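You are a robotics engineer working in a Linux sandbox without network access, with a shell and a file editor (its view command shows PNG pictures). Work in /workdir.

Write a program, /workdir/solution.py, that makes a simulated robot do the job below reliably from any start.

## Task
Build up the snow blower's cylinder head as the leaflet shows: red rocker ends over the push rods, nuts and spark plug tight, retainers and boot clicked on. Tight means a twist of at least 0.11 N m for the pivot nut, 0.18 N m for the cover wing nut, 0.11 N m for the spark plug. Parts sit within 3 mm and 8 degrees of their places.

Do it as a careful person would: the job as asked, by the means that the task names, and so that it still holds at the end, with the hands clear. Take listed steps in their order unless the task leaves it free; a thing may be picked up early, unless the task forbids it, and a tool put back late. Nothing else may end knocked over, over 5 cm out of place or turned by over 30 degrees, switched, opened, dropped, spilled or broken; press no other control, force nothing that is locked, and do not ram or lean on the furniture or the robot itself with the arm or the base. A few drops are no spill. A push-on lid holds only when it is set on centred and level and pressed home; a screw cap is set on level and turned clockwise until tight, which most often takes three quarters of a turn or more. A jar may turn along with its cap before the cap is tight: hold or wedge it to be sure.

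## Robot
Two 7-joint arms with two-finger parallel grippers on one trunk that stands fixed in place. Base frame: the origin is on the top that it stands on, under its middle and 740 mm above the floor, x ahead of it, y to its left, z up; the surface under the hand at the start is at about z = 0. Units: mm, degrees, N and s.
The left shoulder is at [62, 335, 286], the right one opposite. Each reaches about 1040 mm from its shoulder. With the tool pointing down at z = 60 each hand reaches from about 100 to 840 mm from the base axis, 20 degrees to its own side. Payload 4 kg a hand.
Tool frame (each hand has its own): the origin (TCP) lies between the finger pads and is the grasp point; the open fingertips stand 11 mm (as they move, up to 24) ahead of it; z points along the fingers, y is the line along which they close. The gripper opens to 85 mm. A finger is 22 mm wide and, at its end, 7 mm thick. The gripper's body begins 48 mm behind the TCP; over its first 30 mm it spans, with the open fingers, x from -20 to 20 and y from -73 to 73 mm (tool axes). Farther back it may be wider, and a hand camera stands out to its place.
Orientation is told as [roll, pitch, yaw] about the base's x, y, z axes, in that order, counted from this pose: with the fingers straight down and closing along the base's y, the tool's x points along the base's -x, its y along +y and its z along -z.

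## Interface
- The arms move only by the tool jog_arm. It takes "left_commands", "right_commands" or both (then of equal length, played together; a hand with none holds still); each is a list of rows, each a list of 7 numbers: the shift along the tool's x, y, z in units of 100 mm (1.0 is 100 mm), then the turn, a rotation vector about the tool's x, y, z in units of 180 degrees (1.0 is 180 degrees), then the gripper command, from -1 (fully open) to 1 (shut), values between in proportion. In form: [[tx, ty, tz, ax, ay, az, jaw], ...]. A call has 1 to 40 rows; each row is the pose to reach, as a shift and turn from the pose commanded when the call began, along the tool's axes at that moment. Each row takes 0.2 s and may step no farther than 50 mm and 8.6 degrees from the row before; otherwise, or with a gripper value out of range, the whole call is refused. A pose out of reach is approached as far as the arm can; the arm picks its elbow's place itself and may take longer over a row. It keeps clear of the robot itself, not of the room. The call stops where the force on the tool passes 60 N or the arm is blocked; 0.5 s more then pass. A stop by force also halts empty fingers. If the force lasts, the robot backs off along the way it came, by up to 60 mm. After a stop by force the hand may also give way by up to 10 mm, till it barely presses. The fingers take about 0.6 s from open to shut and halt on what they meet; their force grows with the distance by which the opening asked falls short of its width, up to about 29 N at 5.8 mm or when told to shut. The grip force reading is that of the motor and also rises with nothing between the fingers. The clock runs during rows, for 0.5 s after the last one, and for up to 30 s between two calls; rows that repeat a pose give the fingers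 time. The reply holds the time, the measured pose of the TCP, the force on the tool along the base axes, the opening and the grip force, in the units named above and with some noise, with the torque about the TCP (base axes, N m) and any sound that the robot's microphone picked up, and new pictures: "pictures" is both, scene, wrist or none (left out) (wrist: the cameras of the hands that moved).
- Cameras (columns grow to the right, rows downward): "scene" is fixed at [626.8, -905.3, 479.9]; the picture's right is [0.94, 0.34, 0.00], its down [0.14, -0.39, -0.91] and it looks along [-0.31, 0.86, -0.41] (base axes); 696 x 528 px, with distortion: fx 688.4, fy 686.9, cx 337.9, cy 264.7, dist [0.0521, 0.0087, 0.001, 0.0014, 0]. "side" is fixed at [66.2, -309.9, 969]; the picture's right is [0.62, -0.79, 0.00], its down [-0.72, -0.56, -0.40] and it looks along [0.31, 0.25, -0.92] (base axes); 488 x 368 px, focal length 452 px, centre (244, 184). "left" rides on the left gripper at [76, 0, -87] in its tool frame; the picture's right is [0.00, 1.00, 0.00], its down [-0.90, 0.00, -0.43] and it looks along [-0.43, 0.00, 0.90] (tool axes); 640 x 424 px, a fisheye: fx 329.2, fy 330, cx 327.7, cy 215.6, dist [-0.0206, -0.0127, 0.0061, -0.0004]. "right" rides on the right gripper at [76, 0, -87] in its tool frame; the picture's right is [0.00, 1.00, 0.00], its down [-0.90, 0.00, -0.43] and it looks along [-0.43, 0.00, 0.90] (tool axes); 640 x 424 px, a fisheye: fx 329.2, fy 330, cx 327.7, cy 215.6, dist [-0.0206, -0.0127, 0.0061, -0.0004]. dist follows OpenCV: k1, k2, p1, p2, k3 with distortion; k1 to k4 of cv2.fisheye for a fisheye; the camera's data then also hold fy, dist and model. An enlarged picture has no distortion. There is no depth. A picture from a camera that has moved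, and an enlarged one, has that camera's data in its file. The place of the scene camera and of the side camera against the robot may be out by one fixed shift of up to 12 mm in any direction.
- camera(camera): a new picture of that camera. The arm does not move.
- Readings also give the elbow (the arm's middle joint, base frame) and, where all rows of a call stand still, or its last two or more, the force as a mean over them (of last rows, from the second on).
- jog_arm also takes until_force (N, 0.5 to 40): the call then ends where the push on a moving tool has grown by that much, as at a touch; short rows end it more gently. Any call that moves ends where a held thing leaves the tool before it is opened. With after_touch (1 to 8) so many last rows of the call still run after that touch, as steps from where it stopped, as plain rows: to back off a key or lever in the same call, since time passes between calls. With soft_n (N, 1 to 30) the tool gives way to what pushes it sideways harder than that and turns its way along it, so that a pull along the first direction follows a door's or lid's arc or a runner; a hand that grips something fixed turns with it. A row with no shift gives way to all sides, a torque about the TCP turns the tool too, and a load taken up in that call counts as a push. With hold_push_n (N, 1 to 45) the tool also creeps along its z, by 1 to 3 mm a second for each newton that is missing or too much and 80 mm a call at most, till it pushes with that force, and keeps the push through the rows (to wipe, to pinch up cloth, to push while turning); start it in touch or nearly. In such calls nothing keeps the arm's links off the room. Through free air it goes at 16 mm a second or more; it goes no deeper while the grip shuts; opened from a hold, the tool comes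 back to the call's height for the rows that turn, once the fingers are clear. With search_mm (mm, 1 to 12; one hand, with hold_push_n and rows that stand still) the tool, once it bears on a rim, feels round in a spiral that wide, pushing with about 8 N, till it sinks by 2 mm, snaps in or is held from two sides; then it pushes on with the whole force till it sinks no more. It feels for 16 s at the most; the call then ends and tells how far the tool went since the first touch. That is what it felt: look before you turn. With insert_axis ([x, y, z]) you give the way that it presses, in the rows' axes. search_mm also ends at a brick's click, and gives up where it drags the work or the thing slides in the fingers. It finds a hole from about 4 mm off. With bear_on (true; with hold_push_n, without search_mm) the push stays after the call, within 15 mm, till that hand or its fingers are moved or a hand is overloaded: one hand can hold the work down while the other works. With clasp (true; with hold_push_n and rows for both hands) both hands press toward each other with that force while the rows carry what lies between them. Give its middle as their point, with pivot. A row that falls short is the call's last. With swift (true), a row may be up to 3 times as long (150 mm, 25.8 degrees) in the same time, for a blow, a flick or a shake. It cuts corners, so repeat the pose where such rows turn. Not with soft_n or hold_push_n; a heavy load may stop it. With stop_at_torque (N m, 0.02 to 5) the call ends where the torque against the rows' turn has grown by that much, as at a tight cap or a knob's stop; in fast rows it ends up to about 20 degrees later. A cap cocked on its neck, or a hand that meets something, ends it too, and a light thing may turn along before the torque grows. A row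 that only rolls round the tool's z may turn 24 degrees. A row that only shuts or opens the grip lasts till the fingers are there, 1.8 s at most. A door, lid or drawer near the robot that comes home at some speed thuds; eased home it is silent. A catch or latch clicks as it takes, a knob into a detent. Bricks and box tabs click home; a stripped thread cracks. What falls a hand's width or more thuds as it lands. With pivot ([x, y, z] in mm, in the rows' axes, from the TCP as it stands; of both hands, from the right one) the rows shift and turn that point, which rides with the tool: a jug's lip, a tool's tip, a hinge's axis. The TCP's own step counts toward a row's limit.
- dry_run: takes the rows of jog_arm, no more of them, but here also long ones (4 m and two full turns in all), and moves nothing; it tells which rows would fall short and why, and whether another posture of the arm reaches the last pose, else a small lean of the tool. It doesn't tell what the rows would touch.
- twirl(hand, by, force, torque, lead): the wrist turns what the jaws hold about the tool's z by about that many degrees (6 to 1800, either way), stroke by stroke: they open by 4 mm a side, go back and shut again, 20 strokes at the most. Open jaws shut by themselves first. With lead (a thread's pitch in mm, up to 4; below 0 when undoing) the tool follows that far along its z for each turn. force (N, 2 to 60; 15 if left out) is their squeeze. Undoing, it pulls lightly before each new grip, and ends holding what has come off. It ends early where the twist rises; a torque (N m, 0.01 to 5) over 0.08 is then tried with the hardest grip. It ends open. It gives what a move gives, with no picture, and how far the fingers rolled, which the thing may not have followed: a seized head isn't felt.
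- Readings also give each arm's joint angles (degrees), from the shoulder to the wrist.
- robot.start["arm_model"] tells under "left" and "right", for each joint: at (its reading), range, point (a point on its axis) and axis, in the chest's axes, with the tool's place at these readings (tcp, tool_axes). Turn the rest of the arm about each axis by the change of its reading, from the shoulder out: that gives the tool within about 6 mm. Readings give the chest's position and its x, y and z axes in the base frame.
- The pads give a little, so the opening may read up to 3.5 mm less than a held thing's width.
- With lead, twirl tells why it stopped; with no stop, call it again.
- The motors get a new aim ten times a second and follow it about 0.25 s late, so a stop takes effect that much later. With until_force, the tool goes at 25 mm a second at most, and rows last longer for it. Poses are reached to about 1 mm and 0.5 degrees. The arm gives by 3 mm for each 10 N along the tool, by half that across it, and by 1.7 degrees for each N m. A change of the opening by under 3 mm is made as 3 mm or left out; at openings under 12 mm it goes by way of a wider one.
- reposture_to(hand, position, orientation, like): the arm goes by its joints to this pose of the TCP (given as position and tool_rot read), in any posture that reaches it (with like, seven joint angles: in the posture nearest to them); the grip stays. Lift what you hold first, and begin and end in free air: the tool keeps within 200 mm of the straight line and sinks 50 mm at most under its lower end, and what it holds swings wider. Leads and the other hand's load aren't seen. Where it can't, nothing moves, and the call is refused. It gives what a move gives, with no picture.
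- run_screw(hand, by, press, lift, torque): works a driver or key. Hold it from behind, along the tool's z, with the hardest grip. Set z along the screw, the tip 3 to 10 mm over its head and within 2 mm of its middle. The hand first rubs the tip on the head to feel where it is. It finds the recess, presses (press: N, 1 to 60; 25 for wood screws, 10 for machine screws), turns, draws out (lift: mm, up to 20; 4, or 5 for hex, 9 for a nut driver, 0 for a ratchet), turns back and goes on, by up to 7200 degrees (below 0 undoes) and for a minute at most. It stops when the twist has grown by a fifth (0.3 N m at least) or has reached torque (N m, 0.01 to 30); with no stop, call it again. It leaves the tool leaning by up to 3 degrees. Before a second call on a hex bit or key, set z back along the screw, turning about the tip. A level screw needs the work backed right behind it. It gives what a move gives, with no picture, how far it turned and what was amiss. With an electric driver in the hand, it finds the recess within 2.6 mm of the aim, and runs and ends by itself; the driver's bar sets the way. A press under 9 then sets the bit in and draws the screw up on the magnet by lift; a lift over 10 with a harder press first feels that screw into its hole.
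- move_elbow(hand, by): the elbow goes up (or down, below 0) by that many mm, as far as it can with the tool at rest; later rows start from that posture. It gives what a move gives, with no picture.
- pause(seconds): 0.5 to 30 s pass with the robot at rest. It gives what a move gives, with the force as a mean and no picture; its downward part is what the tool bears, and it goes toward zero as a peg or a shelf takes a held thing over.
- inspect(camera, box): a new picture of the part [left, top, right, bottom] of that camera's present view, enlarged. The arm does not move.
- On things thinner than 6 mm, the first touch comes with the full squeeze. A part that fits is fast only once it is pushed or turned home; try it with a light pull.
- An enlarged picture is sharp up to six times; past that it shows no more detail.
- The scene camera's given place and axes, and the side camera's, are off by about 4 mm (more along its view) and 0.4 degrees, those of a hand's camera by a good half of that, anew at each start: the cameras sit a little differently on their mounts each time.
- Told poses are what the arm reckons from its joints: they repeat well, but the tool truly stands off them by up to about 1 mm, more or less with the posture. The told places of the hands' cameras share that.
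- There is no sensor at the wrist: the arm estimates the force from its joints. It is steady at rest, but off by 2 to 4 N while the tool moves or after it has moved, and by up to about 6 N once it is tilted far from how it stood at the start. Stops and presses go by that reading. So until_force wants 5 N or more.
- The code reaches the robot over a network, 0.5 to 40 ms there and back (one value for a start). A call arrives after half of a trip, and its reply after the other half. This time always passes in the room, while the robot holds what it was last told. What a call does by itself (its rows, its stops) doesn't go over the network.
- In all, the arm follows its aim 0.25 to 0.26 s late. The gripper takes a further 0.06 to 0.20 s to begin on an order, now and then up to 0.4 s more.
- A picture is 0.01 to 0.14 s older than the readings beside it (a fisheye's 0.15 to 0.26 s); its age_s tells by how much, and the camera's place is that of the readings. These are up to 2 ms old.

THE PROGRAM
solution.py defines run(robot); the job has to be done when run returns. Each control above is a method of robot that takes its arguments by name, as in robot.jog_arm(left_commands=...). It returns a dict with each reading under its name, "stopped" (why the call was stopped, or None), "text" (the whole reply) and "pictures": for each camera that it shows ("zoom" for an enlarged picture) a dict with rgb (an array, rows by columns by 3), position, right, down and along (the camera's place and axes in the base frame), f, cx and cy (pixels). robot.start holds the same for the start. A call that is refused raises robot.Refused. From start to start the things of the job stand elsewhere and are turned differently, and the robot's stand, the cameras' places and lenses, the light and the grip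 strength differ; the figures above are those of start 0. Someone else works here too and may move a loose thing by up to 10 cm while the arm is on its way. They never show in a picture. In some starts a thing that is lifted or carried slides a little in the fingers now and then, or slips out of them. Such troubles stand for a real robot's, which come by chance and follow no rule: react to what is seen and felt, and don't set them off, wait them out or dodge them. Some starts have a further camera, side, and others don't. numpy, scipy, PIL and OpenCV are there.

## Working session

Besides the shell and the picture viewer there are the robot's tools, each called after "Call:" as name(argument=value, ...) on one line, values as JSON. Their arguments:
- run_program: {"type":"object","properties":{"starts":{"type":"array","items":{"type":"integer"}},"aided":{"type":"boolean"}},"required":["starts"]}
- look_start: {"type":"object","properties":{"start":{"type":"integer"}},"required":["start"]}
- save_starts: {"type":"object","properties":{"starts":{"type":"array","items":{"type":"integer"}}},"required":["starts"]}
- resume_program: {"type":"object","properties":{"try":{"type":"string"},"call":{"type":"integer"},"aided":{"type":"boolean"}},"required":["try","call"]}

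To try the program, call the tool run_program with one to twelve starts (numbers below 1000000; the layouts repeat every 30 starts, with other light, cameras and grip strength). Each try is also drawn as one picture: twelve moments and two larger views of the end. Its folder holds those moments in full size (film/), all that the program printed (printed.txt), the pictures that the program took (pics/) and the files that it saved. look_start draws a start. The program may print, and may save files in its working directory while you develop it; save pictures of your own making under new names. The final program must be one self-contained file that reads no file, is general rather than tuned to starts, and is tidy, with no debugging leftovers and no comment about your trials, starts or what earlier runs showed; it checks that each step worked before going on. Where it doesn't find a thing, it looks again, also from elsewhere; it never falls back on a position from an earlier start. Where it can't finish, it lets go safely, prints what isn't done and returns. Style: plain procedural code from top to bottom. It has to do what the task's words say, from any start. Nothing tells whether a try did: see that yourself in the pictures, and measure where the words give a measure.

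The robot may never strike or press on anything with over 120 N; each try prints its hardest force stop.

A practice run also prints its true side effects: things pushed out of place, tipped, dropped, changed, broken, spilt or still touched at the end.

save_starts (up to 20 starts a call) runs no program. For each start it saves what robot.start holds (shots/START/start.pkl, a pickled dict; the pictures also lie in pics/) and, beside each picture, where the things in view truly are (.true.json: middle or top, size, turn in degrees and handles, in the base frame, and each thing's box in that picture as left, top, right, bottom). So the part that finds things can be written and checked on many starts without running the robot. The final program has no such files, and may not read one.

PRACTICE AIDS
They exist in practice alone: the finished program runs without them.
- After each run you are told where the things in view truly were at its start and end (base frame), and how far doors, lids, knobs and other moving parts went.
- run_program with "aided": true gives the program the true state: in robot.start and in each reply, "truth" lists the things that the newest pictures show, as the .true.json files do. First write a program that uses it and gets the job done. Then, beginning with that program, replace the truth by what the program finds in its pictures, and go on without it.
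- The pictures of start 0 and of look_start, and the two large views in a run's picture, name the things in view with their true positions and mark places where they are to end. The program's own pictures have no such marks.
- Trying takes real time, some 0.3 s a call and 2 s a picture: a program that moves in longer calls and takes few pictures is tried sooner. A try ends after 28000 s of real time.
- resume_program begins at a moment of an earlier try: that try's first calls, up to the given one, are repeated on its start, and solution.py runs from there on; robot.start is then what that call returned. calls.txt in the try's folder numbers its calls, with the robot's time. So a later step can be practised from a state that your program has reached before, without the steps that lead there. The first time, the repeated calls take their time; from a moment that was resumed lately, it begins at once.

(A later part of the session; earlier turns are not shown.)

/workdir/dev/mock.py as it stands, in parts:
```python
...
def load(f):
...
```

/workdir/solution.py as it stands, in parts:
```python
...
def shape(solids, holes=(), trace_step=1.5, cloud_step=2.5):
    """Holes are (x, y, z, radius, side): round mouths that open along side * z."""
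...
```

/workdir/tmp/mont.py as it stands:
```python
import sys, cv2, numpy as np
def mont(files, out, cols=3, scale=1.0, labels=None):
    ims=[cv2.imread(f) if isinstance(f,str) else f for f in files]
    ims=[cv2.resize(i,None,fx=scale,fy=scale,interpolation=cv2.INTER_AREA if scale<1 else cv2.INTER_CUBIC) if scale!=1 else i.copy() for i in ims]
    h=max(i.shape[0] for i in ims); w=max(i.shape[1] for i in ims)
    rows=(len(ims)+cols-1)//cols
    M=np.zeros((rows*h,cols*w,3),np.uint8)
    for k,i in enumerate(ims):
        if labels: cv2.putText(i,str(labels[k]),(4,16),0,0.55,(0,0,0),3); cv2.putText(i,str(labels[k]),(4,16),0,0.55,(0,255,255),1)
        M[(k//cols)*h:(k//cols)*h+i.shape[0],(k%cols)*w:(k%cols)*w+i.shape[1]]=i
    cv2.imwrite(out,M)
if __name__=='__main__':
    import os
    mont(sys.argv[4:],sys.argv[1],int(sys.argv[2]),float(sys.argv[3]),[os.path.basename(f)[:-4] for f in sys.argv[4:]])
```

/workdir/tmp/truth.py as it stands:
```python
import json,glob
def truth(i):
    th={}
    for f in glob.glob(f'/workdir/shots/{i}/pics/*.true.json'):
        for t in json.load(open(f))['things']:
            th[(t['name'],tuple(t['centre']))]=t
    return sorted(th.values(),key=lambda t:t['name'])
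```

```bash
cd /workdir; sed -n 548,765p solution.py | grep -v '^$' | head -150; sed -n '/^def withdraw(/,/^def /p' solution.py; sed -n '/^def pick_up(/,/^def /p;/^def carry/,/^def /p' solution.py; sed -n 2150,2206p solution.py; sed -n 2528,2572p solution.py
```

```text
CRUISE = 185    # the height at which a hand and its load clear everything on the bench
ROLL_STEP = 12  # the roll a row that the wrist can follow
def jaw_of(hand):
    return float(np.clip(1 - 2 * state["opening"][hand] / OPEN, -1, 1))
def rows_for(hand, path):
    to_tool = inv(tool_pose(hand))
    return [[*map(float, np.r_[(to_tool @ T)[:3, 3] / 100, rotvec_of(to_tool @ T) / 180]), jaw_of(hand)] for T in path]
def follow(hand, path, **options):
    """Runs through the poses, one a row. Tells whether the hand got to the end."""
    size = 25 if len(path) > 36 else 36
    for first in range(0, len(path), size):
        part = path[first:first + size]
        part = straight(tool_pose(hand), part[0], 48)[:-1] + part
        reply = control("jog_arm", **{hand + "_commands": rows_for(hand, part)}, **options)
        short = norm(tool_pose(hand)[:3, 3] - part[-1][:3, 3]) > 10 or "out of reach" in reply["text"]
        if reply["stopped"] or short:
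            return False
    return True
def straight(A, B, stride=45.0):
    step = step_between(A, B)
    n = int(max(1, np.ceil(norm(step[:3]) / stride), np.ceil(norm(step[3:]) / 8.2)))
    return [nudged(A, step * (i + 1) / n) for i in range(n)]
def glide(hand, T, stride=45.0, rest=0, **options):
    return follow(hand, straight(tool_pose(hand), T, stride) + [T] * rest, **options)
def set_opening(hand, gap):
    state["opening"][hand] = gap
    follow(hand, [tool_pose(hand)])
def sweep(hand, A, B, via=()):
    """Poses from A to B through the points via, with the wrist rolling the way that its joint allows."""
    roll_a, roll_b = roll_of(hand, A), roll_of(hand, B)
    if abs(roll_a) > 120:
        last_joint = posture(hand)[6] * (1 if hand == "right" else -1)
        roll_a = last_joint + wrap(roll_a - last_joint)
    knots = np.array([A[:3, 3], *via, B[:3, 3]])
    marks = np.r_[0, np.cumsum(np.linalg.norm(np.diff(knots, axis=0), axis=1) + 1e-3)]
    n = int(max(1, marks[-1] / 43, abs(roll_b - roll_a) / ROLL_STEP))
    while True:
        path = [rolled(hand, np.array([np.interp(t * marks[-1], marks, knots[:, i]) for i in range(3)]),
                       unit((1 - t) * A[:3, 2] + t * B[:3, 2]), (1 - t) * roll_a + t * roll_b)
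                for t in np.linspace(0, 1, n + 1)]
        steps = np.array([step_between(a, b) for a, b in zip(path, path[1:])])
        excess = max(np.linalg.norm(steps[:, :3], axis=1).max() / 45, np.linalg.norm(steps[:, 3:], axis=1).max() / 7.8)
        if excess <= 1 or n > 150:
            return path[1:] if excess <= 1 else []
        n = max(n + 1, int(n * min(excess, 1.5)))
def crossing(hand, start, goal, load):
    """The freest way over the things on the bench, and its margin. The load hangs that far below the TCP."""
    cloud = obstacles(but=[state["held"][hand]])[::3]
    gap = max(state["opening"][hand], finger_gap(hand))
    outward = unit(((start[:3, 3] + goal[:3, 3]) / 2 - shoulder(hand)) * [1, 1, 0])
    ends = min(10, reach_margin(hand, start), reach_margin(hand, goal))
    walls = min(5, arm_clearance(hand, start), arm_clearance(hand, goal))
    best, best_margin = [], -np.inf
    for height in (0, CRUISE + load, CRUISE + load + 60):
        A, B = [T if T[2, 3] >= height else shifted(T, Z * (height - T[2, 3])) for T in (start, goal)]
        for bulge in (0, 80, 160):
            across = sweep(hand, A, B, [(A[:3, 3] + B[:3, 3]) / 2 + outward * bulge] if bulge else ())
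            margin = min([min(reach_margin(hand, T) - ends + 8, arm_clearance(hand, T) - walls + 3,
                              3 * (norm(T[:3, 3] - WRIST * T[:3, 2] - shoulder(hand)) - FOLDED),
                              room_round(T, gap, load, cloud) - 15) for T in across], default=-np.inf)
            if margin > best_margin:
                best_margin = margin
                best = (straight(start, A) if A is not start else []) + across + (straight(B, goal) if B is not goal else [])
            if margin >= 0:
                return best, margin
    return best, best_margin
def route(hand, goal, load):
    """A free way to the goal, if need be by way of a place high in front of the arm. Empty if there is none."""
    start = tool_pose(hand)
    path, margin = crossing(hand, start, goal, load)
    for yaw in range(-75, 76, 25) if margin < -4 else ():
        hub = rolled(hand, shoulder(hand) + 380 * turn(Z * yaw) @ X + 20 * Z, -Z, roll_of(hand, goal) / 2)
        if arm_clearance(hand, hub) > 0 and margin < -4:
            (there, first), (on, second) = crossing(hand, start, hub, load), crossing(hand, hub, goal, load)
            if min(first, second) > margin:
                path, margin = there + on, min(first, second)
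    return path + [goal] if margin >= -12 else []
def posture_is_free(hand, joints, load, cloud):
    T = joint_chain(hand, joints)[0]
    return (room_round(T, max(state["opening"][hand], finger_gap(hand)), load, cloud) > 14 and wall_clearance(hand, T) > -5
            and elbow_room(hand, joints) > min(0, elbow_room(hand, posture(hand))))
def can_straighten(hand, joints, load):
    """Whether the arm can go from these joint angles to its best posture, with the tool swinging freely meanwhile."""
    T = joint_chain(hand, joints)[0]
    goal = best_posture(hand, T)
    if np.abs(goal - joints)[:3].max() < 12 or np.abs(goal).max() > 160:
        return False
    cloud = obstacles([state["held"][hand]], T[:3, 3])[::3]
    for between in np.linspace(joints, goal, 10)[1:-1]:
        off = (joint_chain(hand, between)[0] - T)[:3, 3]
        if norm(off) > 120 or off[2] < -35 or not posture_is_free(hand, between, load, cloud):
            return False
    return True
def reposture(hand, T, joints):
    reply = control("reposture_to", hand=hand, position=T[:3, 3].tolist(), like=joints.tolist(),
                    orientation=Rotation.from_matrix(T[:3, :3] @ DOWN).as_euler("xyz", degrees=True).tolist())
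    if reply["stopped"]:
        raise Trouble("the %s hand was stopped on its way" % hand)
def arrive(hand, path):
    """Follows the path through free air. Tells whether the arm's joints allowed that."""
    there = follow(hand, path + path[-1:])
    bumped = norm(tool_force(hand)) > 20 or not there and "force" in str(state["reading"]["stopped"])
    state["bumped"] += [tool_pose(hand)[:3, 3]] * bumped
    if bumped or not there and state["reading"]["stopped"]:
        raise Trouble("the %s hand was stopped on its way" % hand)
    return there
def drive(hand, path, load):
    """Follows a long path, with halts to straighten the arm before it gets strained. Tells whether it got to the end."""
    for _ in range(4):
        postures = postures_along(hand, path, posture(hand))
        first = next((row for row, joints in enumerate(postures) if is_strained(hand, joints)), None)
        rows = [] if first is None else [*range(first - 1, -1, -1), *range(first, len(postures))]
        halt = next((row for row in rows if can_straighten(hand, postures[row], load)), None)
        if halt is None:
            break
        if not arrive(hand, path[:halt]):
            return False
        path = path[halt:]
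        try:
            reposture(hand, tool_pose(hand), best_posture(hand, tool_pose(hand)))
        except state["robot"].Refused:
            control("move_elbow", hand=hand, by=300)
    return can_follow(hand, path, posture(hand)) and arrive(hand, path)
def swing(hand, goal, load):
    """Takes the hand to the goal by its joints, high over the bench. This also undoes a wound-up wrist."""
    here, above = [shifted(T, Z * max(0, CRUISE + load + 15 - T[2, 3])) for T in (tool_pose(hand), goal)]
    arrive(hand, straight(tool_pose(hand), here))
    start, end = posture(hand), postures_along(hand, [goal] * 3 + straight(goal, above) + [above], best_posture(hand, goal))[-1]
    ready = best_posture(hand, ready_pose(hand))
    high = [joints - (0, 15, 0, min(joints[3] - 20, 25), 0, 0, 0) for joints in (start, ready, end)]
    cloud = obstacles([state["held"][hand]])[::3]
    for stops in ([], high[::2], [ready], high) if among(joint_chain(hand, end)[0], [above], 15, 6) else ():
        legs = list(zip([start, *stops], [*stops, end]))
        if all(posture_is_free(hand, joints, load, cloud) and arm_clearance(hand, joint_chain(hand, joints)[0]) > -10
               for a, b in legs for joints in np.linspace(a, b, int(np.abs(b - a).max() / 5) + 3)[1:-1]):
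            for a, b in legs:
                for joints in np.linspace(a, b, int(np.abs(b - a)[:6].max() / 60) + 2)[1:]:
                    reposture(hand, above if np.allclose(joints, end) else joint_chain(hand, joints)[0], joints)
            if arrive(hand, straight(above, goal)):
                return
            break
    state["shunned"].append(goal)
    raise Trouble("there is no free way for the %s hand" % hand)
def go(hand, path, goal, load=0):
    if not (path and drive(hand, path, load)):
        swing(hand, goal, load)
def travel(hand, goal, load=0, opening=None):
    """Takes the hand to the goal by a free way. The fingers narrow to the opening as it sets out, or widen at the goal."""
    path = route(hand, goal, load)
    if opening is not None:
def withdraw(hand):
    """Lifts the hand clear of whatever is on the bench."""
    here, gap = tool_pose(hand), max(state["opening"][hand], finger_gap(hand))
    if here[2, 3] < CRUISE:
        cloud = obstacles([state["held"][hand]], here[:3, 3])
        ways = [straight(here, back, 12) + straight(back, shifted(back, Z * max(1, CRUISE - back[2, 3])), 20)
                for back in (shifted(here, 12 * Z - here[:3, 2] * length) for length in (0, 50, 110))]
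        follow(hand, max(ways, key=lambda way: min(min(finger_clearance(T, gap, gap, cloud), palm_clearance(T, cloud), 1)
                                                   for T in way[1:])))


def pick_up(name, plan):
def pick_up(name, plan):
    hand, thing, grasp = plan["hand"], things[name], plan["grasp"]
    kind, planned = thing["kind"], thing["pose"]
    activate(hand)
    thing["failed"].append(plan["pick"]["way"][-1])
    travel(hand, plan["pick"]["way"][0], opening=plan["pick"]["opening"])
    view = snap(hand, planned[:3, 3], SHAPES[kind]["radius"] + 12)
    covers = fingers_in(view) + neighbours(name)
    match, T = close_fit(kind, [planned], [view], firmness_of((1.5, 1.5, 0.4, 0.5, 0.5, 1)), covers, 2)
    if match < 0.2 or norm((T - planned)[:3, 3]) > 1.5 + len(thing["failed"]):
        raise Trouble("the %s is not seen where it should be under the hand" % kind)
    thing["pose"] = T
    top, raised, goal = [shifted(A, T[:3, 3] - planned[:3, 3]) for A in plan["pick"]["way"]]
    glide(hand, raised, 15)
    glide(hand, goal, 6, 1, until_force=9)
    if norm(tool_pose(hand)[:3, 3] - goal[:3, 3]) < 2.5:
        state["grip"] = inv(tool_pose(hand)) @ T
        state["grip"][1, 3] *= kind not in ROUND
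        set_opening(hand, 0)
        if -(9 if kind == "boot" else 4) < finger_gap(hand) - grasp["width"] < 2:
            state["held"][hand] = name
        if not state["held"][hand] or not glide(hand, raised, 6, until_force=16) and finger_gap(hand) > 2.5:
            state["held"][hand] = None
            set_opening(hand, plan["pick"]["opening"])
    if state["held"][hand]:
        thing["failed"] = []
    if not follow(hand, straight(tool_pose(hand), raised, 6) + straight(raised, top, 15)) or not state["held"][hand]:
        raise Trouble("the %s was not picked up" % kind)


def push(name, hand, way, end, on_top):


def hang(hand):
    """How far the held part may reach below the fingers."""
    form = SHAPES[things[state["held"][hand]]["kind"]]
    return float(max(0, np.linalg.norm(apply(state["grip"], form["corners"]), axis=1).max() - 15))


def rise(hand, by):
    here = tool_pose(hand)
    clear = shifted(here, Z * min(by, 12))
    return follow(hand, straight(here, clear, 6) + straight(clear, shifted(here, Z * by), 25))


def let_go(hand, opening):
    things[state["held"][hand]]["pose"] = held_pose(hand)
    set_opening(hand, opening)
    state["held"][hand] = None


def set_down(hand, place):
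    name, goal = state["held"][hand], place["way"][-1]
    kind = things[name]["kind"]
    travel(hand, shifted(goal, Z * 40), hang(hand))
    look_in_hand(hand)
    lean = turn_between((goal @ state["grip"])[:3, 2], place["pose"][:3, 2])
    if 4 < norm(rotvec_of(lean)) < 30 and within_reach(hand, pose(lean @ goal[:3, :3], goal[:3, 3])):
        goal = pose(lean @ goal[:3, :3], goal[:3, 3])
    fingers = apply(goal, finger_hull(finger_gap(hand), place["opening"])["corners"])[:, 2].min()
    goal = shifted(goal, Z * max(lowest(kind, place["pose"]) - lowest(kind, goal @ state["grip"]),
                                 lowest(kind, place["settled"]) + 1.2 - fingers))
    glide(hand, shifted(goal, Z * 6), 15)
    glide(hand, shifted(goal, -Z * 0.5), 2.5, 1, until_force=6)
    let_go(hand, place["opening"])
    things[name]["pose"] = pose(place["settled"], (*things[name]["pose"][:2, 3], place["settled"][2, 3]))
    rise(hand, 50)


def put_aside(hand):
    """Sets the held part down on an open spot, leaning as it does now."""
    name = state["held"][hand]
    for spot in free_spots(name, [hand]):
        for yaw in sorted(range(-180, 180, 20), key=abs):
            T = pose(turn(Z * yaw) @ tool_pose(hand)[:3, :3])
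            P = T @ state["grip"]
            fingers = apply(T, finger_hull(finger_gap(hand), finger_gap(hand) + 12)["corners"])[:, 2].min()
            T = shifted(T, spot - P[:3, 3] * (1, 1, 0) + Z * max(-lowest(things[name]["kind"], P), 1.3 - fingers))
            entry = is_easy(hand, T) and access(hand, T, finger_gap(hand) + 5, obstacles([name], spot), False)
            if entry:
                P = T @ state["grip"]
                return set_down(hand, {**entry, "pose": P,
                                       "settled": shifted(P, Z * (spot[2] - lowest(things[name]["kind"], P)))})
    raise Trouble("there is no room to set the %s down" % things[name]["kind"])


# --------------------------------------------------------------------------------------
# Fitting the parts to the head
        raise Trouble("the %s is not down on its seat" % kind)


def next_move(kind, place):
    """A loose part of this kind and the plan for its next move toward the place. With no plan, it has been pushed instead."""
    if not loose_parts([kind]):
        search_for([kind])
    names = sorted(loose_parts([kind]), key=lambda name: (len(things[name]["failed"]), name != state.get("last")))
    names = [name for name in names if lowest(kind, things[name]["pose"]) > 18] or names
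    if not names:
        raise Trouble("no %s was found" % kind)
    for name in names:
        examine(name)
        plan = plan_move(name, seats_of(kind, place), [state["hand"], other(state["hand"])])
        if plan:
            state["last"] = name
            return name, plan
    for name in names:
        shove = plan_push(name, False) or plan_push(name, True)
        if shove:
            push(name, *shove)
            return name, None
        things[name]["failed"] = []
    raise Trouble("there is no way to grasp the %s" % kind)


def fit_part(kind, place):
    """Brings a part of this kind to its place, by way of the bench if it has to be turned, and fastens it there."""
    for _ in range(8):
        if seated_at(place):
            return fasten(seated_at(place))
        name, plan = next_move(kind, place)
        if plan:
            pick_up(name, plan)
            if plan["place"]["seated"]:
                state["clicked"] = False
                put_on(plan["hand"], place, plan["place"])
            else:
                set_down(plan["hand"], plan["place"])
    raise Trouble("the %s could not be turned the right way" % kind)


def recover():
    """Gets the working hand empty and clear after a step went wrong, and finds the head again if it was moved."""
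    hand = state["hand"]
```

```bash
cd /workdir; python3 - <<'EOF'
import glob,cv2,numpy as np,json
for s,n in ((242,8),(250,4)):
    fs=sorted(glob.glob(f'runs/034_start{s}/pics/*_zoom.png'))[-n:]
    ims=[]
    for f in fs:
        im=cv2.imread(f); im=cv2.resize(im,(400,int(400*im.shape[0]/im.shape[1])))
        c=np.zeros((400,400,3),np.uint8); c[:min(400,im.shape[0])]=im[:400]
        cv2.putText(c,f[-12:-9],(5,20),0,0.7,(0,255,0),2); ims.append(c)
        j=json.load(open(f[:-3]+'json')); print(s,f[-12:-9],j['position'],j['along'],j['f'])
    rows=[np.hstack(ims[i:i+4]) for i in range(0,n,4)]
    cv2.imwrite(f'tmp/m{s}.png',np.vstack(rows))
EOF
sed -n '/^def put_on(/,/^def seat_fit/p' solution.py | head -60; sed -n '/^def lower(/,/^def put_on/p' solution.py | head -20; sed -n '/^def add_part(/,/^def note_standing/p;/^def forget_vanished(/,/^def /p' solution.py; sed -n '/^def examine(/,/^def look_in_hand/p' solution.py
```

```text
242 756 [477.3, -59.7, 375.4] [-0.1074, -0.4143, -0.9038] 791.0
242 758 [477.8, -59.5, 272.8] [-0.1119, -0.4151, -0.9029] 435.9
242 759 [477.7, -59.3, 272.7] [-0.1117, -0.4153, -0.9028] 554.1
242 766 [464.8, -70.9, 275.2] [-0.1121, -0.4286, -0.8965] 446.1
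242 767 [464.8, -70.9, 275.2] [-0.1121, -0.4286, -0.8965] 554.8
242 773 [469.9, -48.0, 252.2] [-0.1622, -0.6189, -0.7685] 438.2
242 774 [469.8, -48.0, 252.3] [-0.1619, -0.619, -0.7685] 495.1
242 787 [648.6, -319.7, 338.6] [-0.3325, -0.2809, -0.9003] 617.2
250 784 [259.1, -321.9, 148.5] [-0.0998, 0.5295, -0.8425] 866.1
250 791 [255.5, -305.8, 210.8] [-0.0776, 0.4251, -0.9018] 1467.7
250 793 [323.8, -177.1, 193.1] [-0.4672, -0.3865, -0.7953] 1469.2
250 803 [205.1, -223.6, 186.7] [0.2989, -0.2888, -0.9096] 1287.1
def put_on(hand, place, plan):
    """Carries the held part to the head and lets go of it where it rests."""
    name, seat, opening = state["held"][hand], on_head(plan["pose"]), plan["opening"]
    hover = ENTRY[things[name]["kind"]] + 12
    goal = aim = on_head(plan["way"][-1])
    travel(hand, shifted(plan["way"][-1], Z * max(hover, CRUISE + hang(hand) - goal[2, 3])), hang(hand))
    look_at_head(hand, place)
    for _ in range(3):
        if not glide(hand, shifted(things["head"]["pose"] @ aim, Z * hover), 25, 2):
            break
        line_up(hand, seat, opening)
        aim = on_head(aim_for(hand, seat))
        if lower_in(hand, seat):
            let_go(hand, opening)
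            things[name]["seat"] = np.array(place)
            rise(hand, 35)
            return
        rise(hand, hover - (on_head(held_pose(hand))[2, 3] - seat[2, 3]))
    raise Trouble("the %s did not go on" % things[name]["kind"])


def shows_red_end(T, views):
    cap = apply(T, (0, ROD_Y, 6) + PROBES[None] / 4)
    return any(sampled(colour_maps(view)["red"], view, cap).mean() > 0.25 for view in views)


def fit_on_seat(name, views, covers):
    """The edge match and the pose of a part that should be on or over its seat."""
    thing = things[name]
    T, flipped = on_head(thing["pose"]), thing["pose"][2, 2] < 0
    T = pose(turn_between(T[:3, 2], -Z if flipped else Z) @ T[:3, :3], (*thing["seat"][:2], max(T[2, 3], thing["seat"][2])))
    spins = (0, -20, 20) if thing["kind"] in ("plug", "wing nut") else (0,)
    starts = [things["head"]["pose"] @ shifted(T, Z * lift) @ upright(0, 0, 0, spin) for lift in (0, 3) for spin in spins]
    match, T = close_fit(thing["kind"], starts, views, firmness_of((0.4, 0.4, 3, 1, 1, 10)), covers, 2.5)
    return match * (thing["kind"] != "rocker" or shows_red_end(T, views)), T


def check_on_seat(hand, name, thorough=False):
    """Looks at a part that was put on the head, from more sides if in doubt. Gives its height over its place."""
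    thing = things[name]
    look_at_head(hand, thing["seat"])
    size = SHAPES[thing["kind"]]["radius"] + 16
    views = [snap(hand, thing["pose"][:3, 3], size)]
    covers = fingers_in(views[0]) + neighbours(name)
    match, T = fit_on_seat(name, views, covers)
    if match < 0.3 or thorough:
        rise(hand, 45)
        views, covers = look_at(hand, thing["pose"][:3, 3], size, 170 + size, 2, list(things)), neighbours(name)
        match, T = fit_on_seat(name, views, covers) if views else (match, T)
    off = on_head(T)[:3, 3] - thing["seat"]
    if match < 0.22 or norm(off[:2]) > 2.5:
        thing["doubts"] = thing.get("doubts", 0) + 1
        if thing["doubts"] > (3 if thing.get("started") else 1):
            forget(name, T[:3, 3])
        state["lost"]["head"] = things["head"]["pose"][:3, 3]
        raise Trouble("the %s is not on its seat" % thing["kind"])
    thing["pose"] = T
    return off[2]


def add_part(kind, T):
    """Notes a part that was missing. Tells whether it did."""
    if kind not in missing_kinds() or not is_plausible(kind, T):
        return False
    name = next(name for name in (kind + " 1", kind + " 2") if name not in things)
    things[name] = {"kind": kind, "pose": T @ FLIP if kind == "retainer" and T[2, 2] < 0 else T, "failed": []}
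    if kind not in missing_kinds():
        state["lost"].pop(kind, None)
    return True


def forget(name, last_seen):
    state["lost"][things.pop(name)["kind"]] = last_seen * (1, 1, 0)


def forget_vanished(views):
def forget_vanished(views):
    for name in loose_parts():
    for name in loose_parts():
        kind, T = things[name]["kind"], things[name]["pose"]
        kind, T = things[name]["kind"], things[name]["pose"]
        clear, masks = showing(T[:3, 3], views, [unclaimed(view, [name]) for view in views], 0.99)
        clear, masks = showing(T[:3, 3], views, [unclaimed(view, [name]) for view in views], 0.99)
        if clear and kind != "rod" and fitted(kind, T, clear, masks, bulky([name]))[0] < 0.42:
        if clear and kind != "rod" and fitted(kind, T, clear, masks, bulky([name]))[0] < 0.42:
            forget(name, T[:3, 3])
            forget(name, T[:3, 3])




def note_standing_rods(views, centre, radius):
def note_standing_rods(views, centre, radius):
def examine(name):
    """Looks at a loose part from close by and renews its pose."""
    thing = things[name]
    kind, size, middle = thing["kind"], SHAPES[thing["kind"]]["radius"], thing["pose"][:3, 3]
    views, aloft = [], lowest(kind, thing["pose"]) > 18
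    for hand in (hand_for(middle), other(hand_for(middle))):
        if widest_angle([middle - eye_of(view) for view in views]) < 20:
            activate(hand)
            views += look_at(hand, middle, max(35, 1.2 * size + (16 if kind == "rod" else 8)), 180 + size, 2,
                             [name, "head"] if aloft else [name], thing.setdefault("seen from", []))
    thing["seen from"] = [eye_of(view) for view in views] if thing["failed"] else []
    sureness, T = 0, None
    if views and aloft:
        starts = [shifted(thing["pose"], Z * lift) for lift in (0, -4, 4)] + look_alikes(kind, thing["pose"])
        match, T = close_fit(kind, starts, views, firmness_of((2, 2, 3, 5, 5, 10)), neighbours(name))
        sureness = match + 0.2
    elif views:
        sureness, T = fit_on_bench(name, views)
    if sureness < 0.5:
        forget(name, middle)
        state["mistaken"].append((kind, middle))
        raise Trouble("the %s is not where it was seen" % kind)
    for _ in range(3) if kind == "nut" else ():
        uprightness = sum(nut_uprightness(T, view) for view in views)
        T = T if uprightness >= 0 else T @ FLIP
        if abs(uprightness) > 0.004:
            break
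        views += look_at(state["hand"], T[:3, 3], 35, 180 + size, 1, [name], [eye_of(view) for view in views])
        T = close_fit(kind, [T], views, firmness_of((1, 1, 0.4, 2, 2, 2)), neighbours(name), 1.5)[1]
    T = carried_way_up(thing["pose"], T) if kind == "retainer" else T
    thing["pose"] = spun_level(T) if kind in ROUND and kind != "plug" else T


def held_pose(hand):
    return tool_pose(hand) @ state["grip"]


def look_in_hand(hand):
```

View /workdir/tmp/m242.png

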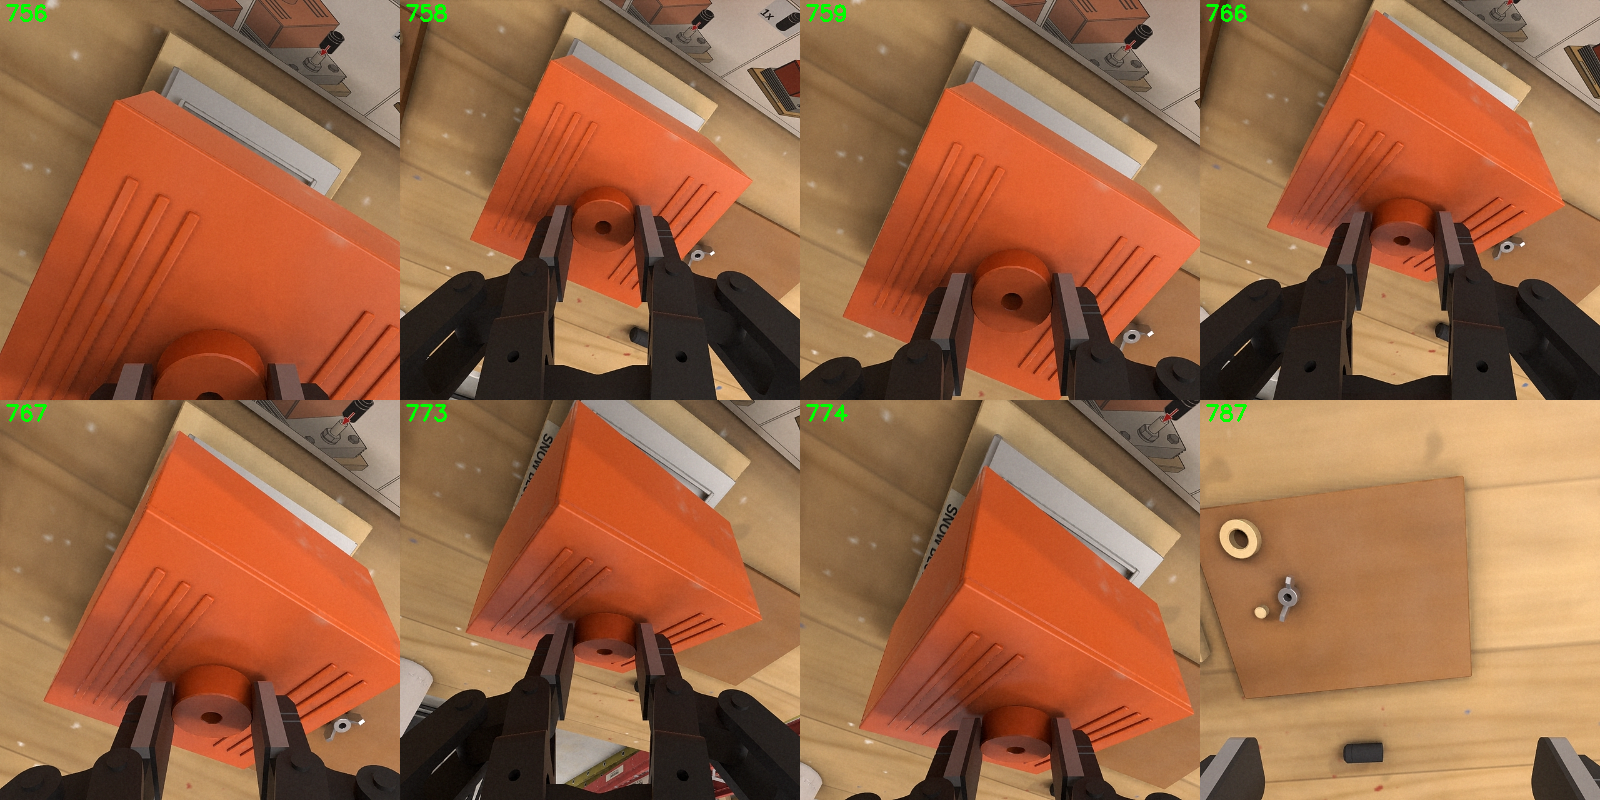

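```bash
cd /workdir; for d in runs/034_*; do echo $d $(( $(stat -c %Y $d/film) - $(stat -c %Y $d/pics) )); done; grep -n "while " solution.py; sed -n '/^def find_sites(/,/^def attitudes/p;/^def identify(/,/^# ---/p;/^def fit_level(/,/^def /p;/^def pick_viewpoints(/,/^def /p;/^def snap(/,/^def /p;/^def line_up(/,/^def put_on/p;/^def look_in_hand(/,/^def withdraw/p;/^def aim_for(/,/^def line_up/p;/^def look_at_head(/,/^def aim_for/p;/^def control(/,/^def /p' solution.py | grep -v '^$'; sed -n 690,712p runs/034_start242/calls.txt; cat dev/t_look.py | head -30
```

```text
runs/034_start240 73
runs/034_start241 91
runs/034_start242 614
runs/034_start245 117
runs/034_start247 80
runs/034_start248 65
runs/034_start249 76
runs/034_start250 1357
runs/034_start251 81
runs/034_start254 121
runs/034_start256 72
runs/034_start258 80
530:    """Notes where this arm stands while the other one works."""
598:    while True:
875:    while candidates and len(chosen) < count:
1486:    while True:
1651:FIT_TILT = {"rod": 50}     # how far the tool may stand off the part's axis while the part is fitted
1927:            while hull_distance(hull, apply(inv(T), points)) < 3:
2429:    while degrees > 0:
2472:    while height > 0.4 and idle_rounds < (1 if height < 1.5 else 3):
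def control(name, **arguments):
    reply = getattr(state["robot"], name)(**arguments)
    if "right_position" in reply:
        state["reading"] = reply
    heard = " ".join(line for line in reply["text"].split("\n") if line.startswith("heard"))
    state["clicked"] |= "snap" in heard or "click" in heard
    return reply
def tool_pose(hand):
def snap(hand, target, radius):
    """A view of the ball of this radius round the target."""
    middle = apply(inv(tool_pose(hand) @ mount(hand)), target)
    u, v = fisheye_pixels(hand, middle[None])[0]
    half = max(36, state["lens"][hand]["f"] * np.arctan(radius / norm(middle)))
    height, width = state["lens"][hand]["rgb"].shape[:2]
    u, v = np.clip(u, 0, width), np.clip(v, 0, height)
    box = [int(max(0, u - half)), int(max(0, v - half)), int(min(width, u + half)), int(min(height, v + half))]
    picture = control("inspect", camera=hand, box=box)["pictures"]["zoom"]
    return make_view(picture, hand, tool_pose(hand), finger_gap(hand))
def make_view(picture, hand, tool, gap):
def pick_viewpoints(hand, target, candidates, count, apart, seen_from=()):
    """Viewpoints that are near at hand and whose lines of sight lie about this many degrees apart."""
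    chosen, sights = [], [target - eye for eye in seen_from]
    while candidates and len(chosen) < count:
        best = min(candidates, key=lambda T: effort(hand, T)
                   + 0.5 * sum(max(0, apart - angle(sight_from(T, target), s)) for s in sights))
        candidates = [T for T in candidates if T is not best]
        chosen.append(best)
        sights.append(sight_from(best, target))
    return chosen
def look_at(hand, target, radius, distance, count=2, but=(), seen_from=()):
def find_sites(views, masks, centre, radius, colour="foreign", heights=(5, 17), least=22):
    """Places round the centre where something unknown lies, as (middle, half width)."""
    ground = level_grid(centre, radius, 2)
    found = np.zeros(ground.shape[:2], bool)
    for height in heights:
        seen = sum(sampled(mask, view, ground + Z * height) for view, mask in zip(views, masks))
        coloured = sum(sampled(colour_maps(view)[colour] * mask, view, ground + Z * height) for view, mask in zip(views, masks))
        found |= coloured > 0.55 * seen + 0.15
    on_leaflet = apply(inv(things["leaflet"]["pose"]), ground)
    found &= (on_leaflet[..., 1] < -6) | (np.abs(on_leaflet[..., 0]) > 240)
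    found = cv2.morphologyEx(found.astype(np.uint8), cv2.MORPH_CLOSE, np.ones((3, 3), np.uint8))
    stats = cv2.connectedComponentsWithStats(found)[2][1:]
    return [(ground[y, x] + (w - 1, h - 1, 12), float(max(w, h)))
            for x, y, w, h, area in sorted(stats, key=lambda row: -row[4]) if area >= least and max(w, h) < 110]
def attitudes(kind):
def identify(site, kinds, views, masks, but=(), tries=4):
    """For each likely kind, the best fit at the site as (sureness, kind, pose)."""
    views, masks = showing(site[0], views, masks)
    ranked = {kind: silhouette_search(kind, site, views, masks) for kind in kinds
              if views and SHAPES[kind]["radius"] < 2.3 * site[1] + 8}
    least = max([0.1] + [poses[0][0] - 0.25 for poses in ranked.values()])
    results = []
    for kind, poses in ranked.items():
        starts = []
        for score, T in poses:
            if score > least and len(starts) < tries and not any(same_attitude(kind, T, start) for start in starts):
                starts.append(T)
        starts += [T for score, T in poses if score > least and T[2, 2] > 0.999 and not any(T is start for start in starts)][:1]
        if starts:
            sureness, T = best_fit(kind, starts, views, masks, bulky(but))
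            results.append((sureness, kind, T))
    return sorted(results, key=lambda result: -result[0])
# --------------------------------------------------------------------------------------
def fit_level(kind, starts, views, covers=(), reaches=(14, 8, 4, 3)):
    """The best fit of a thing that stands on the bench, from these starting poses, as (edge match, pose)."""
    poses = [levelled(refine(SHAPES[kind], T, views, firmness_of((12, 12, 0.03, 0.01, 0.01, 6)), reaches, covers))
             for T in starts]
    return max([(edge_match(SHAPES[kind], T, views, covers), T) for T in poses], key=lambda fit: fit[0])
def head_guesses(views, colour, centre, radius):
def look_in_hand(hand):
    """Renews the held part's pose in the hand, where it may have slid or swung."""
    kind = things[state["held"][hand]]["kind"]
    if finger_gap(hand) < 2.5:
        raise Trouble("the %s slipped out of the fingers" % kind)
    view = snap(hand, held_pose(hand)[:3, 3], SHAPES[kind]["radius"] + 14)
    pads = pose(None, (0, 0, fingertip(finger_gap(hand)) - 5))
    starts = [view["tool"] @ pads @ pose(turn(Y * swing), (x, 0, z)) @ inv(pads) @ state["grip"]
              for swing in (0, -12, 12) for x, z in ((0, 0), (0, 4), (0, 8), (-4, 2), (4, 2))]
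    _, T = close_fit("rod ends" if kind == "rod" else kind, starts, [view],
                     firmness_of((1.5, 0.5, 1.5, 1, 4, 2), view["tool"]), fingers_in(view))
    state["grip"] = inv(view["tool"]) @ T
def withdraw(hand):
def look_at_head(hand, place):
    """Renews the head's pose from where the hand stands."""
    view = snap(hand, apply(things["head"]["pose"], (place[0] / 2, place[1] / 2, DECK)), 120)
    covers = fingers_in(view)
    if state["held"][hand]:
        covers.append((SHAPES[things[state["held"][hand]]["kind"]]["solids"], held_pose(hand)))
    match, T = fit_head([things["head"]["pose"]], [view], covers)
    if match < 0.3:
        state["lost"]["head"] = things["head"]["pose"][:3, 3]
        raise Trouble("the cylinder head is not where it was seen")
    move_head(T)
def aim_for(hand, seat):
def aim_for(hand, seat):
    """The tool pose that brings the held part to this pose on the head, turning a round part no more than needed."""
    goal = things["head"]["pose"] @ seat
    if things[state["held"][hand]]["kind"] in ROUND:
        now = held_pose(hand)
        goal = pose(turn_between(now[:3, 2], goal[:3, 2]) @ now[:3, :3], goal[:3, 3])
    return goal @ inv(state["grip"])
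def line_up(hand, seat, opening):
def line_up(hand, seat, opening):
    """Brings the held part from its hovering place to just over where it goes in."""
    name = state["held"][hand]
    look_in_hand(hand)
    look_at_head(hand, seat[:3, 3])
    goal = aim_for(hand, seat)
    room = finger_clearance(goal, max(finger_gap(hand), opening - 12), opening, obstacles([name], goal[:3, 3]))
    if room < 0.2 or reach_margin(hand, goal) < -3:
        raise Trouble("the %s has slid too far in the fingers" % things[name]["kind"])
    glide(hand, shifted(goal, Z * (ENTRY[things[name]["kind"]] + 3)), 6, 1)
def lower_in(hand, seat):
    """Lowers the held part to where it rests, feeling for the way in if it lands on a rim. Tells whether it got there."""
    def height():
        return on_head(held_pose(hand))[2, 3] - seat[2, 3]
    glide(hand, shifted(aim_for(hand, seat), -Z * 2.5), 2.5, 1, until_force=7)
    things[state["held"][hand]]["sank"] = height() < 0.15
    if height() > 1.5:
        follow(hand, [tool_pose(hand)] * 3, hold_push_n=8, search_mm=3)
    return height() < 2 and finger_gap(hand) > 2.5
def put_on(hand, place, plan):
690 1206.0 s inspect
691 1213.6 s jog_arm
692 1213.6 s inspect
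693 1214.8 s jog_arm
694 1216.0 s jog_arm
695 1217.0 s jog_arm
696 1218.0 s jog_arm
697 1219.3 s jog_arm
698 1223.6 s jog_arm
699 1223.6 s inspect
700 1225.9 s jog_arm
701 1225.9 s inspect
702 1226.2 s inspect
703 1228.0 s jog_arm
704 1229.5 s jog_arm
705 1246.6 s jog_arm
706 1248.2 s jog_arm
707 1251.2 s jog_arm
708 1251.2 s inspect
709 1251.5 s inspect
710 1253.2 s jog_arm
711 1254.8 s jog_arm
712 1264.2 s jog_arm
from off import *
from truth import truth
cal=pickle.load(open('/workdir/dev/cal.pkl','rb')); ims=[]
for r in RUNS:
    M=metas(r); bare(); V=[loadview(d) for d in M if d['tag']=='lookout']; t0=time.time()
    find_furnishings(V); e=step_between(cal[r,'right'][1],things['head']['pose']); b=step_between(M[-1]['bench'],state['bench'])
    L=inv(state['bench'])@things['leaflet']['pose']; G=inv(state['bench'])@things['large board']['pose']
    print(r[-3:],'head',e[[0,1,5]],'bench',b[[0,1,5]],'leaf',L[:2,3],round(yaw_of(L)),'large',G[:2,3],round(yaw_of(G)),round(time.time()-t0,1))
    ims.append(overlay([(k,things[k]['pose']) for k in ('head','small board','large board','leaflet')],V[1]))
mont(ims,'../tmp/m.png',4,0.55)
```

```bash
cd /workdir; export OMP_NUM_THREADS=1; sed -n '/^def make_view(/,/^def /p;/^def mount(/,/^def /p;/^def begin(/,/^# ---/p' solution.py | grep -v '^$'; cat dev/off.py | head -40; grep -n "state\[\"bench\"\] *=\|state\[\"gain\"\]\|\"gain\"" solution.py; sed -n '/^def find_furnishings(/,/^def fit_head/p' solution.py | grep -v '^$'; ls shots | tr '\n' ' '; sed -n '/^STEPS/,/^ENTRY/p' solution.py; grep -n '"cover"' solution.py | sed -n 1,8p | cut -c1-220
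```

```text
def begin(robot):
    state.clear()
    things.clear()
    state.update(robot=robot, reading=robot.start, opening={hand: OPEN for hand in HANDS},
                 held={hand: None for hand in HANDS}, parked={hand: False for hand in HANDS},
                 lens=robot.start["pictures"], mount={hand: np.zeros(6) for hand in HANDS}, hand="right", idle={},
                 clicked=False, lost={}, shunned=[], bumped=[], mistaken=[])
    state["arm model"] = robot.start["arm_model"]
    things["trunk"] = {"kind": "trunk", "pose": np.eye(4)}
    for hand in HANDS:
        note_idle(hand)
        things[hand + " base"] = {"kind": "arm base", "pose": pose(None, shoulder(hand) * [1, 1, 0])}
# --------------------------------------------------------------------------------------
def mount(hand):
    """The camera's pose on the hand, with the correction found by calibration."""
    return CAMERA @ nudged(np.eye(4), state["mount"][hand])
def fisheye_pixels(hand, rays):
def make_view(picture, hand, tool, gap):
    return aligned({"hand": hand, "tool": tool, "gap": gap, "f": picture["f"], "rgb": picture["rgb"],
                    "centre": np.array([picture["cx"], picture["cy"]]),
                    "smooth": cv2.GaussianBlur(picture["rgb"].astype(np.float32), (0, 0), 0.8)})
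def aligned(view, slack=np.zeros(6)):
"""offline: the solution's code with recorded views"""
import sys,glob,pickle,os,time; sys.path.insert(0,'/workdir/tmp')
from mont import mont
for _f in sorted(glob.glob('/workdir/src/*.py')): exec(compile(open(_f).read(),_f,'exec'))
np.set_printoptions(precision=2,suppress=True,linewidth=200)
RUNS=sorted(glob.glob('/workdir/runs/008_*'),key=lambda r:int(r.split('start')[1]))
def metas(run):
    out=[]
    for f in sorted(glob.glob(run+'/v*.pkl')):
        d=pickle.load(open(f,'rb')); d['file']=f[:-4]; out.append(d)
    return out
def reset(): state['mount']={h:np.zeros(6) for h in HANDS}
reset()
def loadview(d):
    if isinstance(d,str): d={**pickle.load(open(d+'.pkl','rb')),'file':d}
    v=make_view({**d['pic'],'rgb':cv2.imread(d['file']+'.png')[:,:,::-1].copy()},d['hand'],d['tool'],d['gap']); v['file']=d['file']; v['tag']=d['tag']; return v
def overlay(items,v,k=1,covers=(),crop=None):
    im=cv2.resize(v['rgb'][:,:,::-1],None,fx=k,fy=k,interpolation=cv2.INTER_CUBIC)
    for j,(sh,T) in enumerate(items):
        if isinstance(sh,str): sh=SHAPES[sh]
        for p in pixels(v,apply(T,sh['points'][outline(sh,T,v,covers)])): cv2.circle(im,tuple(np.round(((p+.5)*k-.5)*8).astype(int).tolist()),7,(0,255,0),-1,cv2.LINE_AA,3)
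    if crop: m=im.shape[0]//2; c=int(m*crop); im=im[m-c:m+c,im.shape[1]//2-c:im.shape[1]//2+c]
    return im

KIND={'valve spring':'spring','spring retainer':'retainer','push rod':'rod','rocker arm':'rocker','pivot nut':'nut','valve cover':'cover','cover wing nut':'wing nut','spark plug':'plug','plug boot':'boot'}
def col(v,P):
    uv=pixels(v,P).round().astype(int); ok=((uv>0)&(uv<np.array(v['rgb'].shape[1::-1])-1)).all(1); return v['smooth'][uv[ok,1],uv[ok,0]]
def setup(r):
    cal=pickle.load(open('/workdir/dev/cal.pkl','rb')); M=metas(r); th=[d for d in M if d['tag']=='calib'][0]['things']
    things.clear(); things.update({k:dict(t) for k,t in th.items() if 'tilt' not in t}); state['gain']={}
    things['head']['pose']=cal[r,'right'][1]
    g=np.array([(x,y,0) for x in np.linspace(-1,1,30) for y in np.linspace(-1,1,30)])
    for h in HANDS:
        state['mount'][h]=cal[r,h][0]
        c=np.concatenate([col(loadview(d),apply(cal[r,h][1],g*[80,55,0]+[0,0,52])) for d in M if d['hand']==h and d['tag']=='calib']); c=c[c.max(1)<240]
        state['gain'][h]=155/np.median(c,0)
    return M,{k:t for k,t in th.items() if 'tilt' in t}
def log(*a,fit=None): print(*a)
def bare():
    things.clear(); things['trunk']=dict(kind='trunk',pose=np.eye(4)); reset()
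1039:        light, redness, yellowness = balanced(view, state["gain"][view["hand"]])
1319:    state["gain"] = {views[0]["hand"]: colour_gain(views, level_grid((330, -120), 230, 8), BENCH_COLOUR)}
1334:    state["bench"] = bench = upright(*things["small board"]["pose"][:2, 3], 0, yaw_of(things["small board"]["pose"]))
1377:    state["gain"].setdefault(hand, state["gain"]["right"])
1383:        before, state["gain"][hand] = state["gain"][hand], colour_gain(views, level_grid(middle, 45, 3, DECK), DECK_COLOUR)
1388:        state["gain"][hand], state["mount"][hand] = before, np.zeros(6)
def find_furnishings(views):
    """Locates the head, the boards to its left and right and the leaflet behind them. Tells whether all were seen."""
    state["gain"] = {views[0]["hand"]: colour_gain(views, level_grid((330, -120), 230, 8), BENCH_COLOUR)}
    head_match, head = find_head(views, np.array([330.0, -170.0, 0]), 330)
    grid = level_grid(head[:3, 3], 540, 4, 12)
    away = grid - head[:3, 3]
    beside = (np.linalg.norm(away, axis=2) > 150) & (np.linalg.norm(away, axis=2) < 390)
    boards = [find_rectangle(views, "board", size, grid, beside & (side * away @ unit([-0.4, 1, 0]) > 110))
              for size, side in (((200, 170), 1), ((220, 170), -1))]
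    row = np.degrees(np.arctan2(*(boards[1] - boards[0])[1::-1, 3]))
    matches = [head_match]
    for name, T in zip(WOODEN, boards):
        match, T = fit_level(name, [T @ upright(0, 0, 0, 90 * round(wrap(row - yaw_of(T)) / 90))], views,
                             [(SHAPES["head"]["solids"], head)])
        things[name] = {"kind": name, "pose": T}
        matches.append(match)
    things["head"] = {"kind": "head", "pose": head}
    state["bench"] = bench = upright(*things["small board"]["pose"][:2, 3], 0, yaw_of(things["small board"]["pose"]))
    grid = level_grid(apply(bench, (380, 190, 0)), 400, 4)
    T = find_rectangle(views, "foreign", (430, 40), grid, np.abs(apply(inv(bench), grid)[..., :2] - (380, 175)).max(axis=2) < 70,
                       yaw_of(bench) + np.arange(-20, 21, 2))
    match, T = fit_level("leaflet", [T @ pose(None, (x, -20, 0)) for x in (-20, 0, 20)], views)
    things["leaflet"] = {"kind": "leaflet", "pose": T}
    return min(matches) > 0.2
def move_head(T):
    for thing in things.values():
        if "seat" in thing:
            thing["pose"] = T @ inv(things["head"]["pose"]) @ thing["pose"]
    things["head"]["pose"] = T
def on_head(T):
    return inv(things["head"]["pose"]) @ T
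def fit_head(guesses, views, covers=()):
0 1 10 11 12 13 14 15 16 17 18 19 2 20 21 22 23 24 25 26 27 28 29 3 4 5 6 7 8 9 STEPS = ([("spring", (x, VALVE_Y, 63.0)) for x in VALVES_X] + [("retainer", (x, VALVE_Y, 78.0)) for x in VALVES_X]
         + [("rod", (x, ROD_Y, 53.2)) for x in VALVES_X] + [("rocker", (x, 0, 93.4)) for x in VALVES_X]
         + [("nut", (x, 0, 104.4)) for x in VALVES_X]
         + [("plug", (*PLUG_HOLE, 74.1)), ("cover", (*CENTRE_STUD, 91.3)), ("wing nut", (*CENTRE_STUD, 140.3)),
            ("boot", (*PLUG_HOLE, 93.6))])
# How high a part rests over its place before it is screwed or clicked on, and how far it slides to get there.
REST = {"retainer": 2.0, "nut": 5.2, "plug": 5.2, "wing nut": 6.6, "boot": 0.9}
ENTRY = {"spring": 34, "retainer": 10, "rod": 32, "rocker": 23, "nut": 6, "plug": 7, "cover": 30, "wing nut": 7, "boot": 30}
251:        "cover": shape([block((-50.9, 50.9), (-52.9, 52.9), (-39.3, 26.3), "orange"), post(14.8, 26.3, 39.3, "orange"), *ribs],
834:        if name not in but and thing["kind"] in ("head", "cover", "trunk", "leaflet", "arm base"):
1123:         "cover": (leaning((0,)), 6, 180)}
1184:    if kind in ("rocker", "wing nut", "cover"):
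1193:            if name not in but and thing["kind"] in ("head", "cover", "trunk", "leaflet")]
1203:    rests = {"rocker": (Z, X, -X), "plug": (Z,), "wing nut": (Z, -Z), "cover": (Z,)}.get(kind, (Z, -Z, unit(up * (1, 1, 0))))
1216:    reaches = [max(3, int(mm * per_mm)) for mm in ((12, 6, 3, 2) if kind == "cover" else (4, 2, 0.8))]
1413:COUNTS = {"spring": 2, "retainer": 2, "rod": 2, "rocker": 2, "nut": 2, "plug": 1, "cover": 1, "wing nut": 1, "boot": 1}
```

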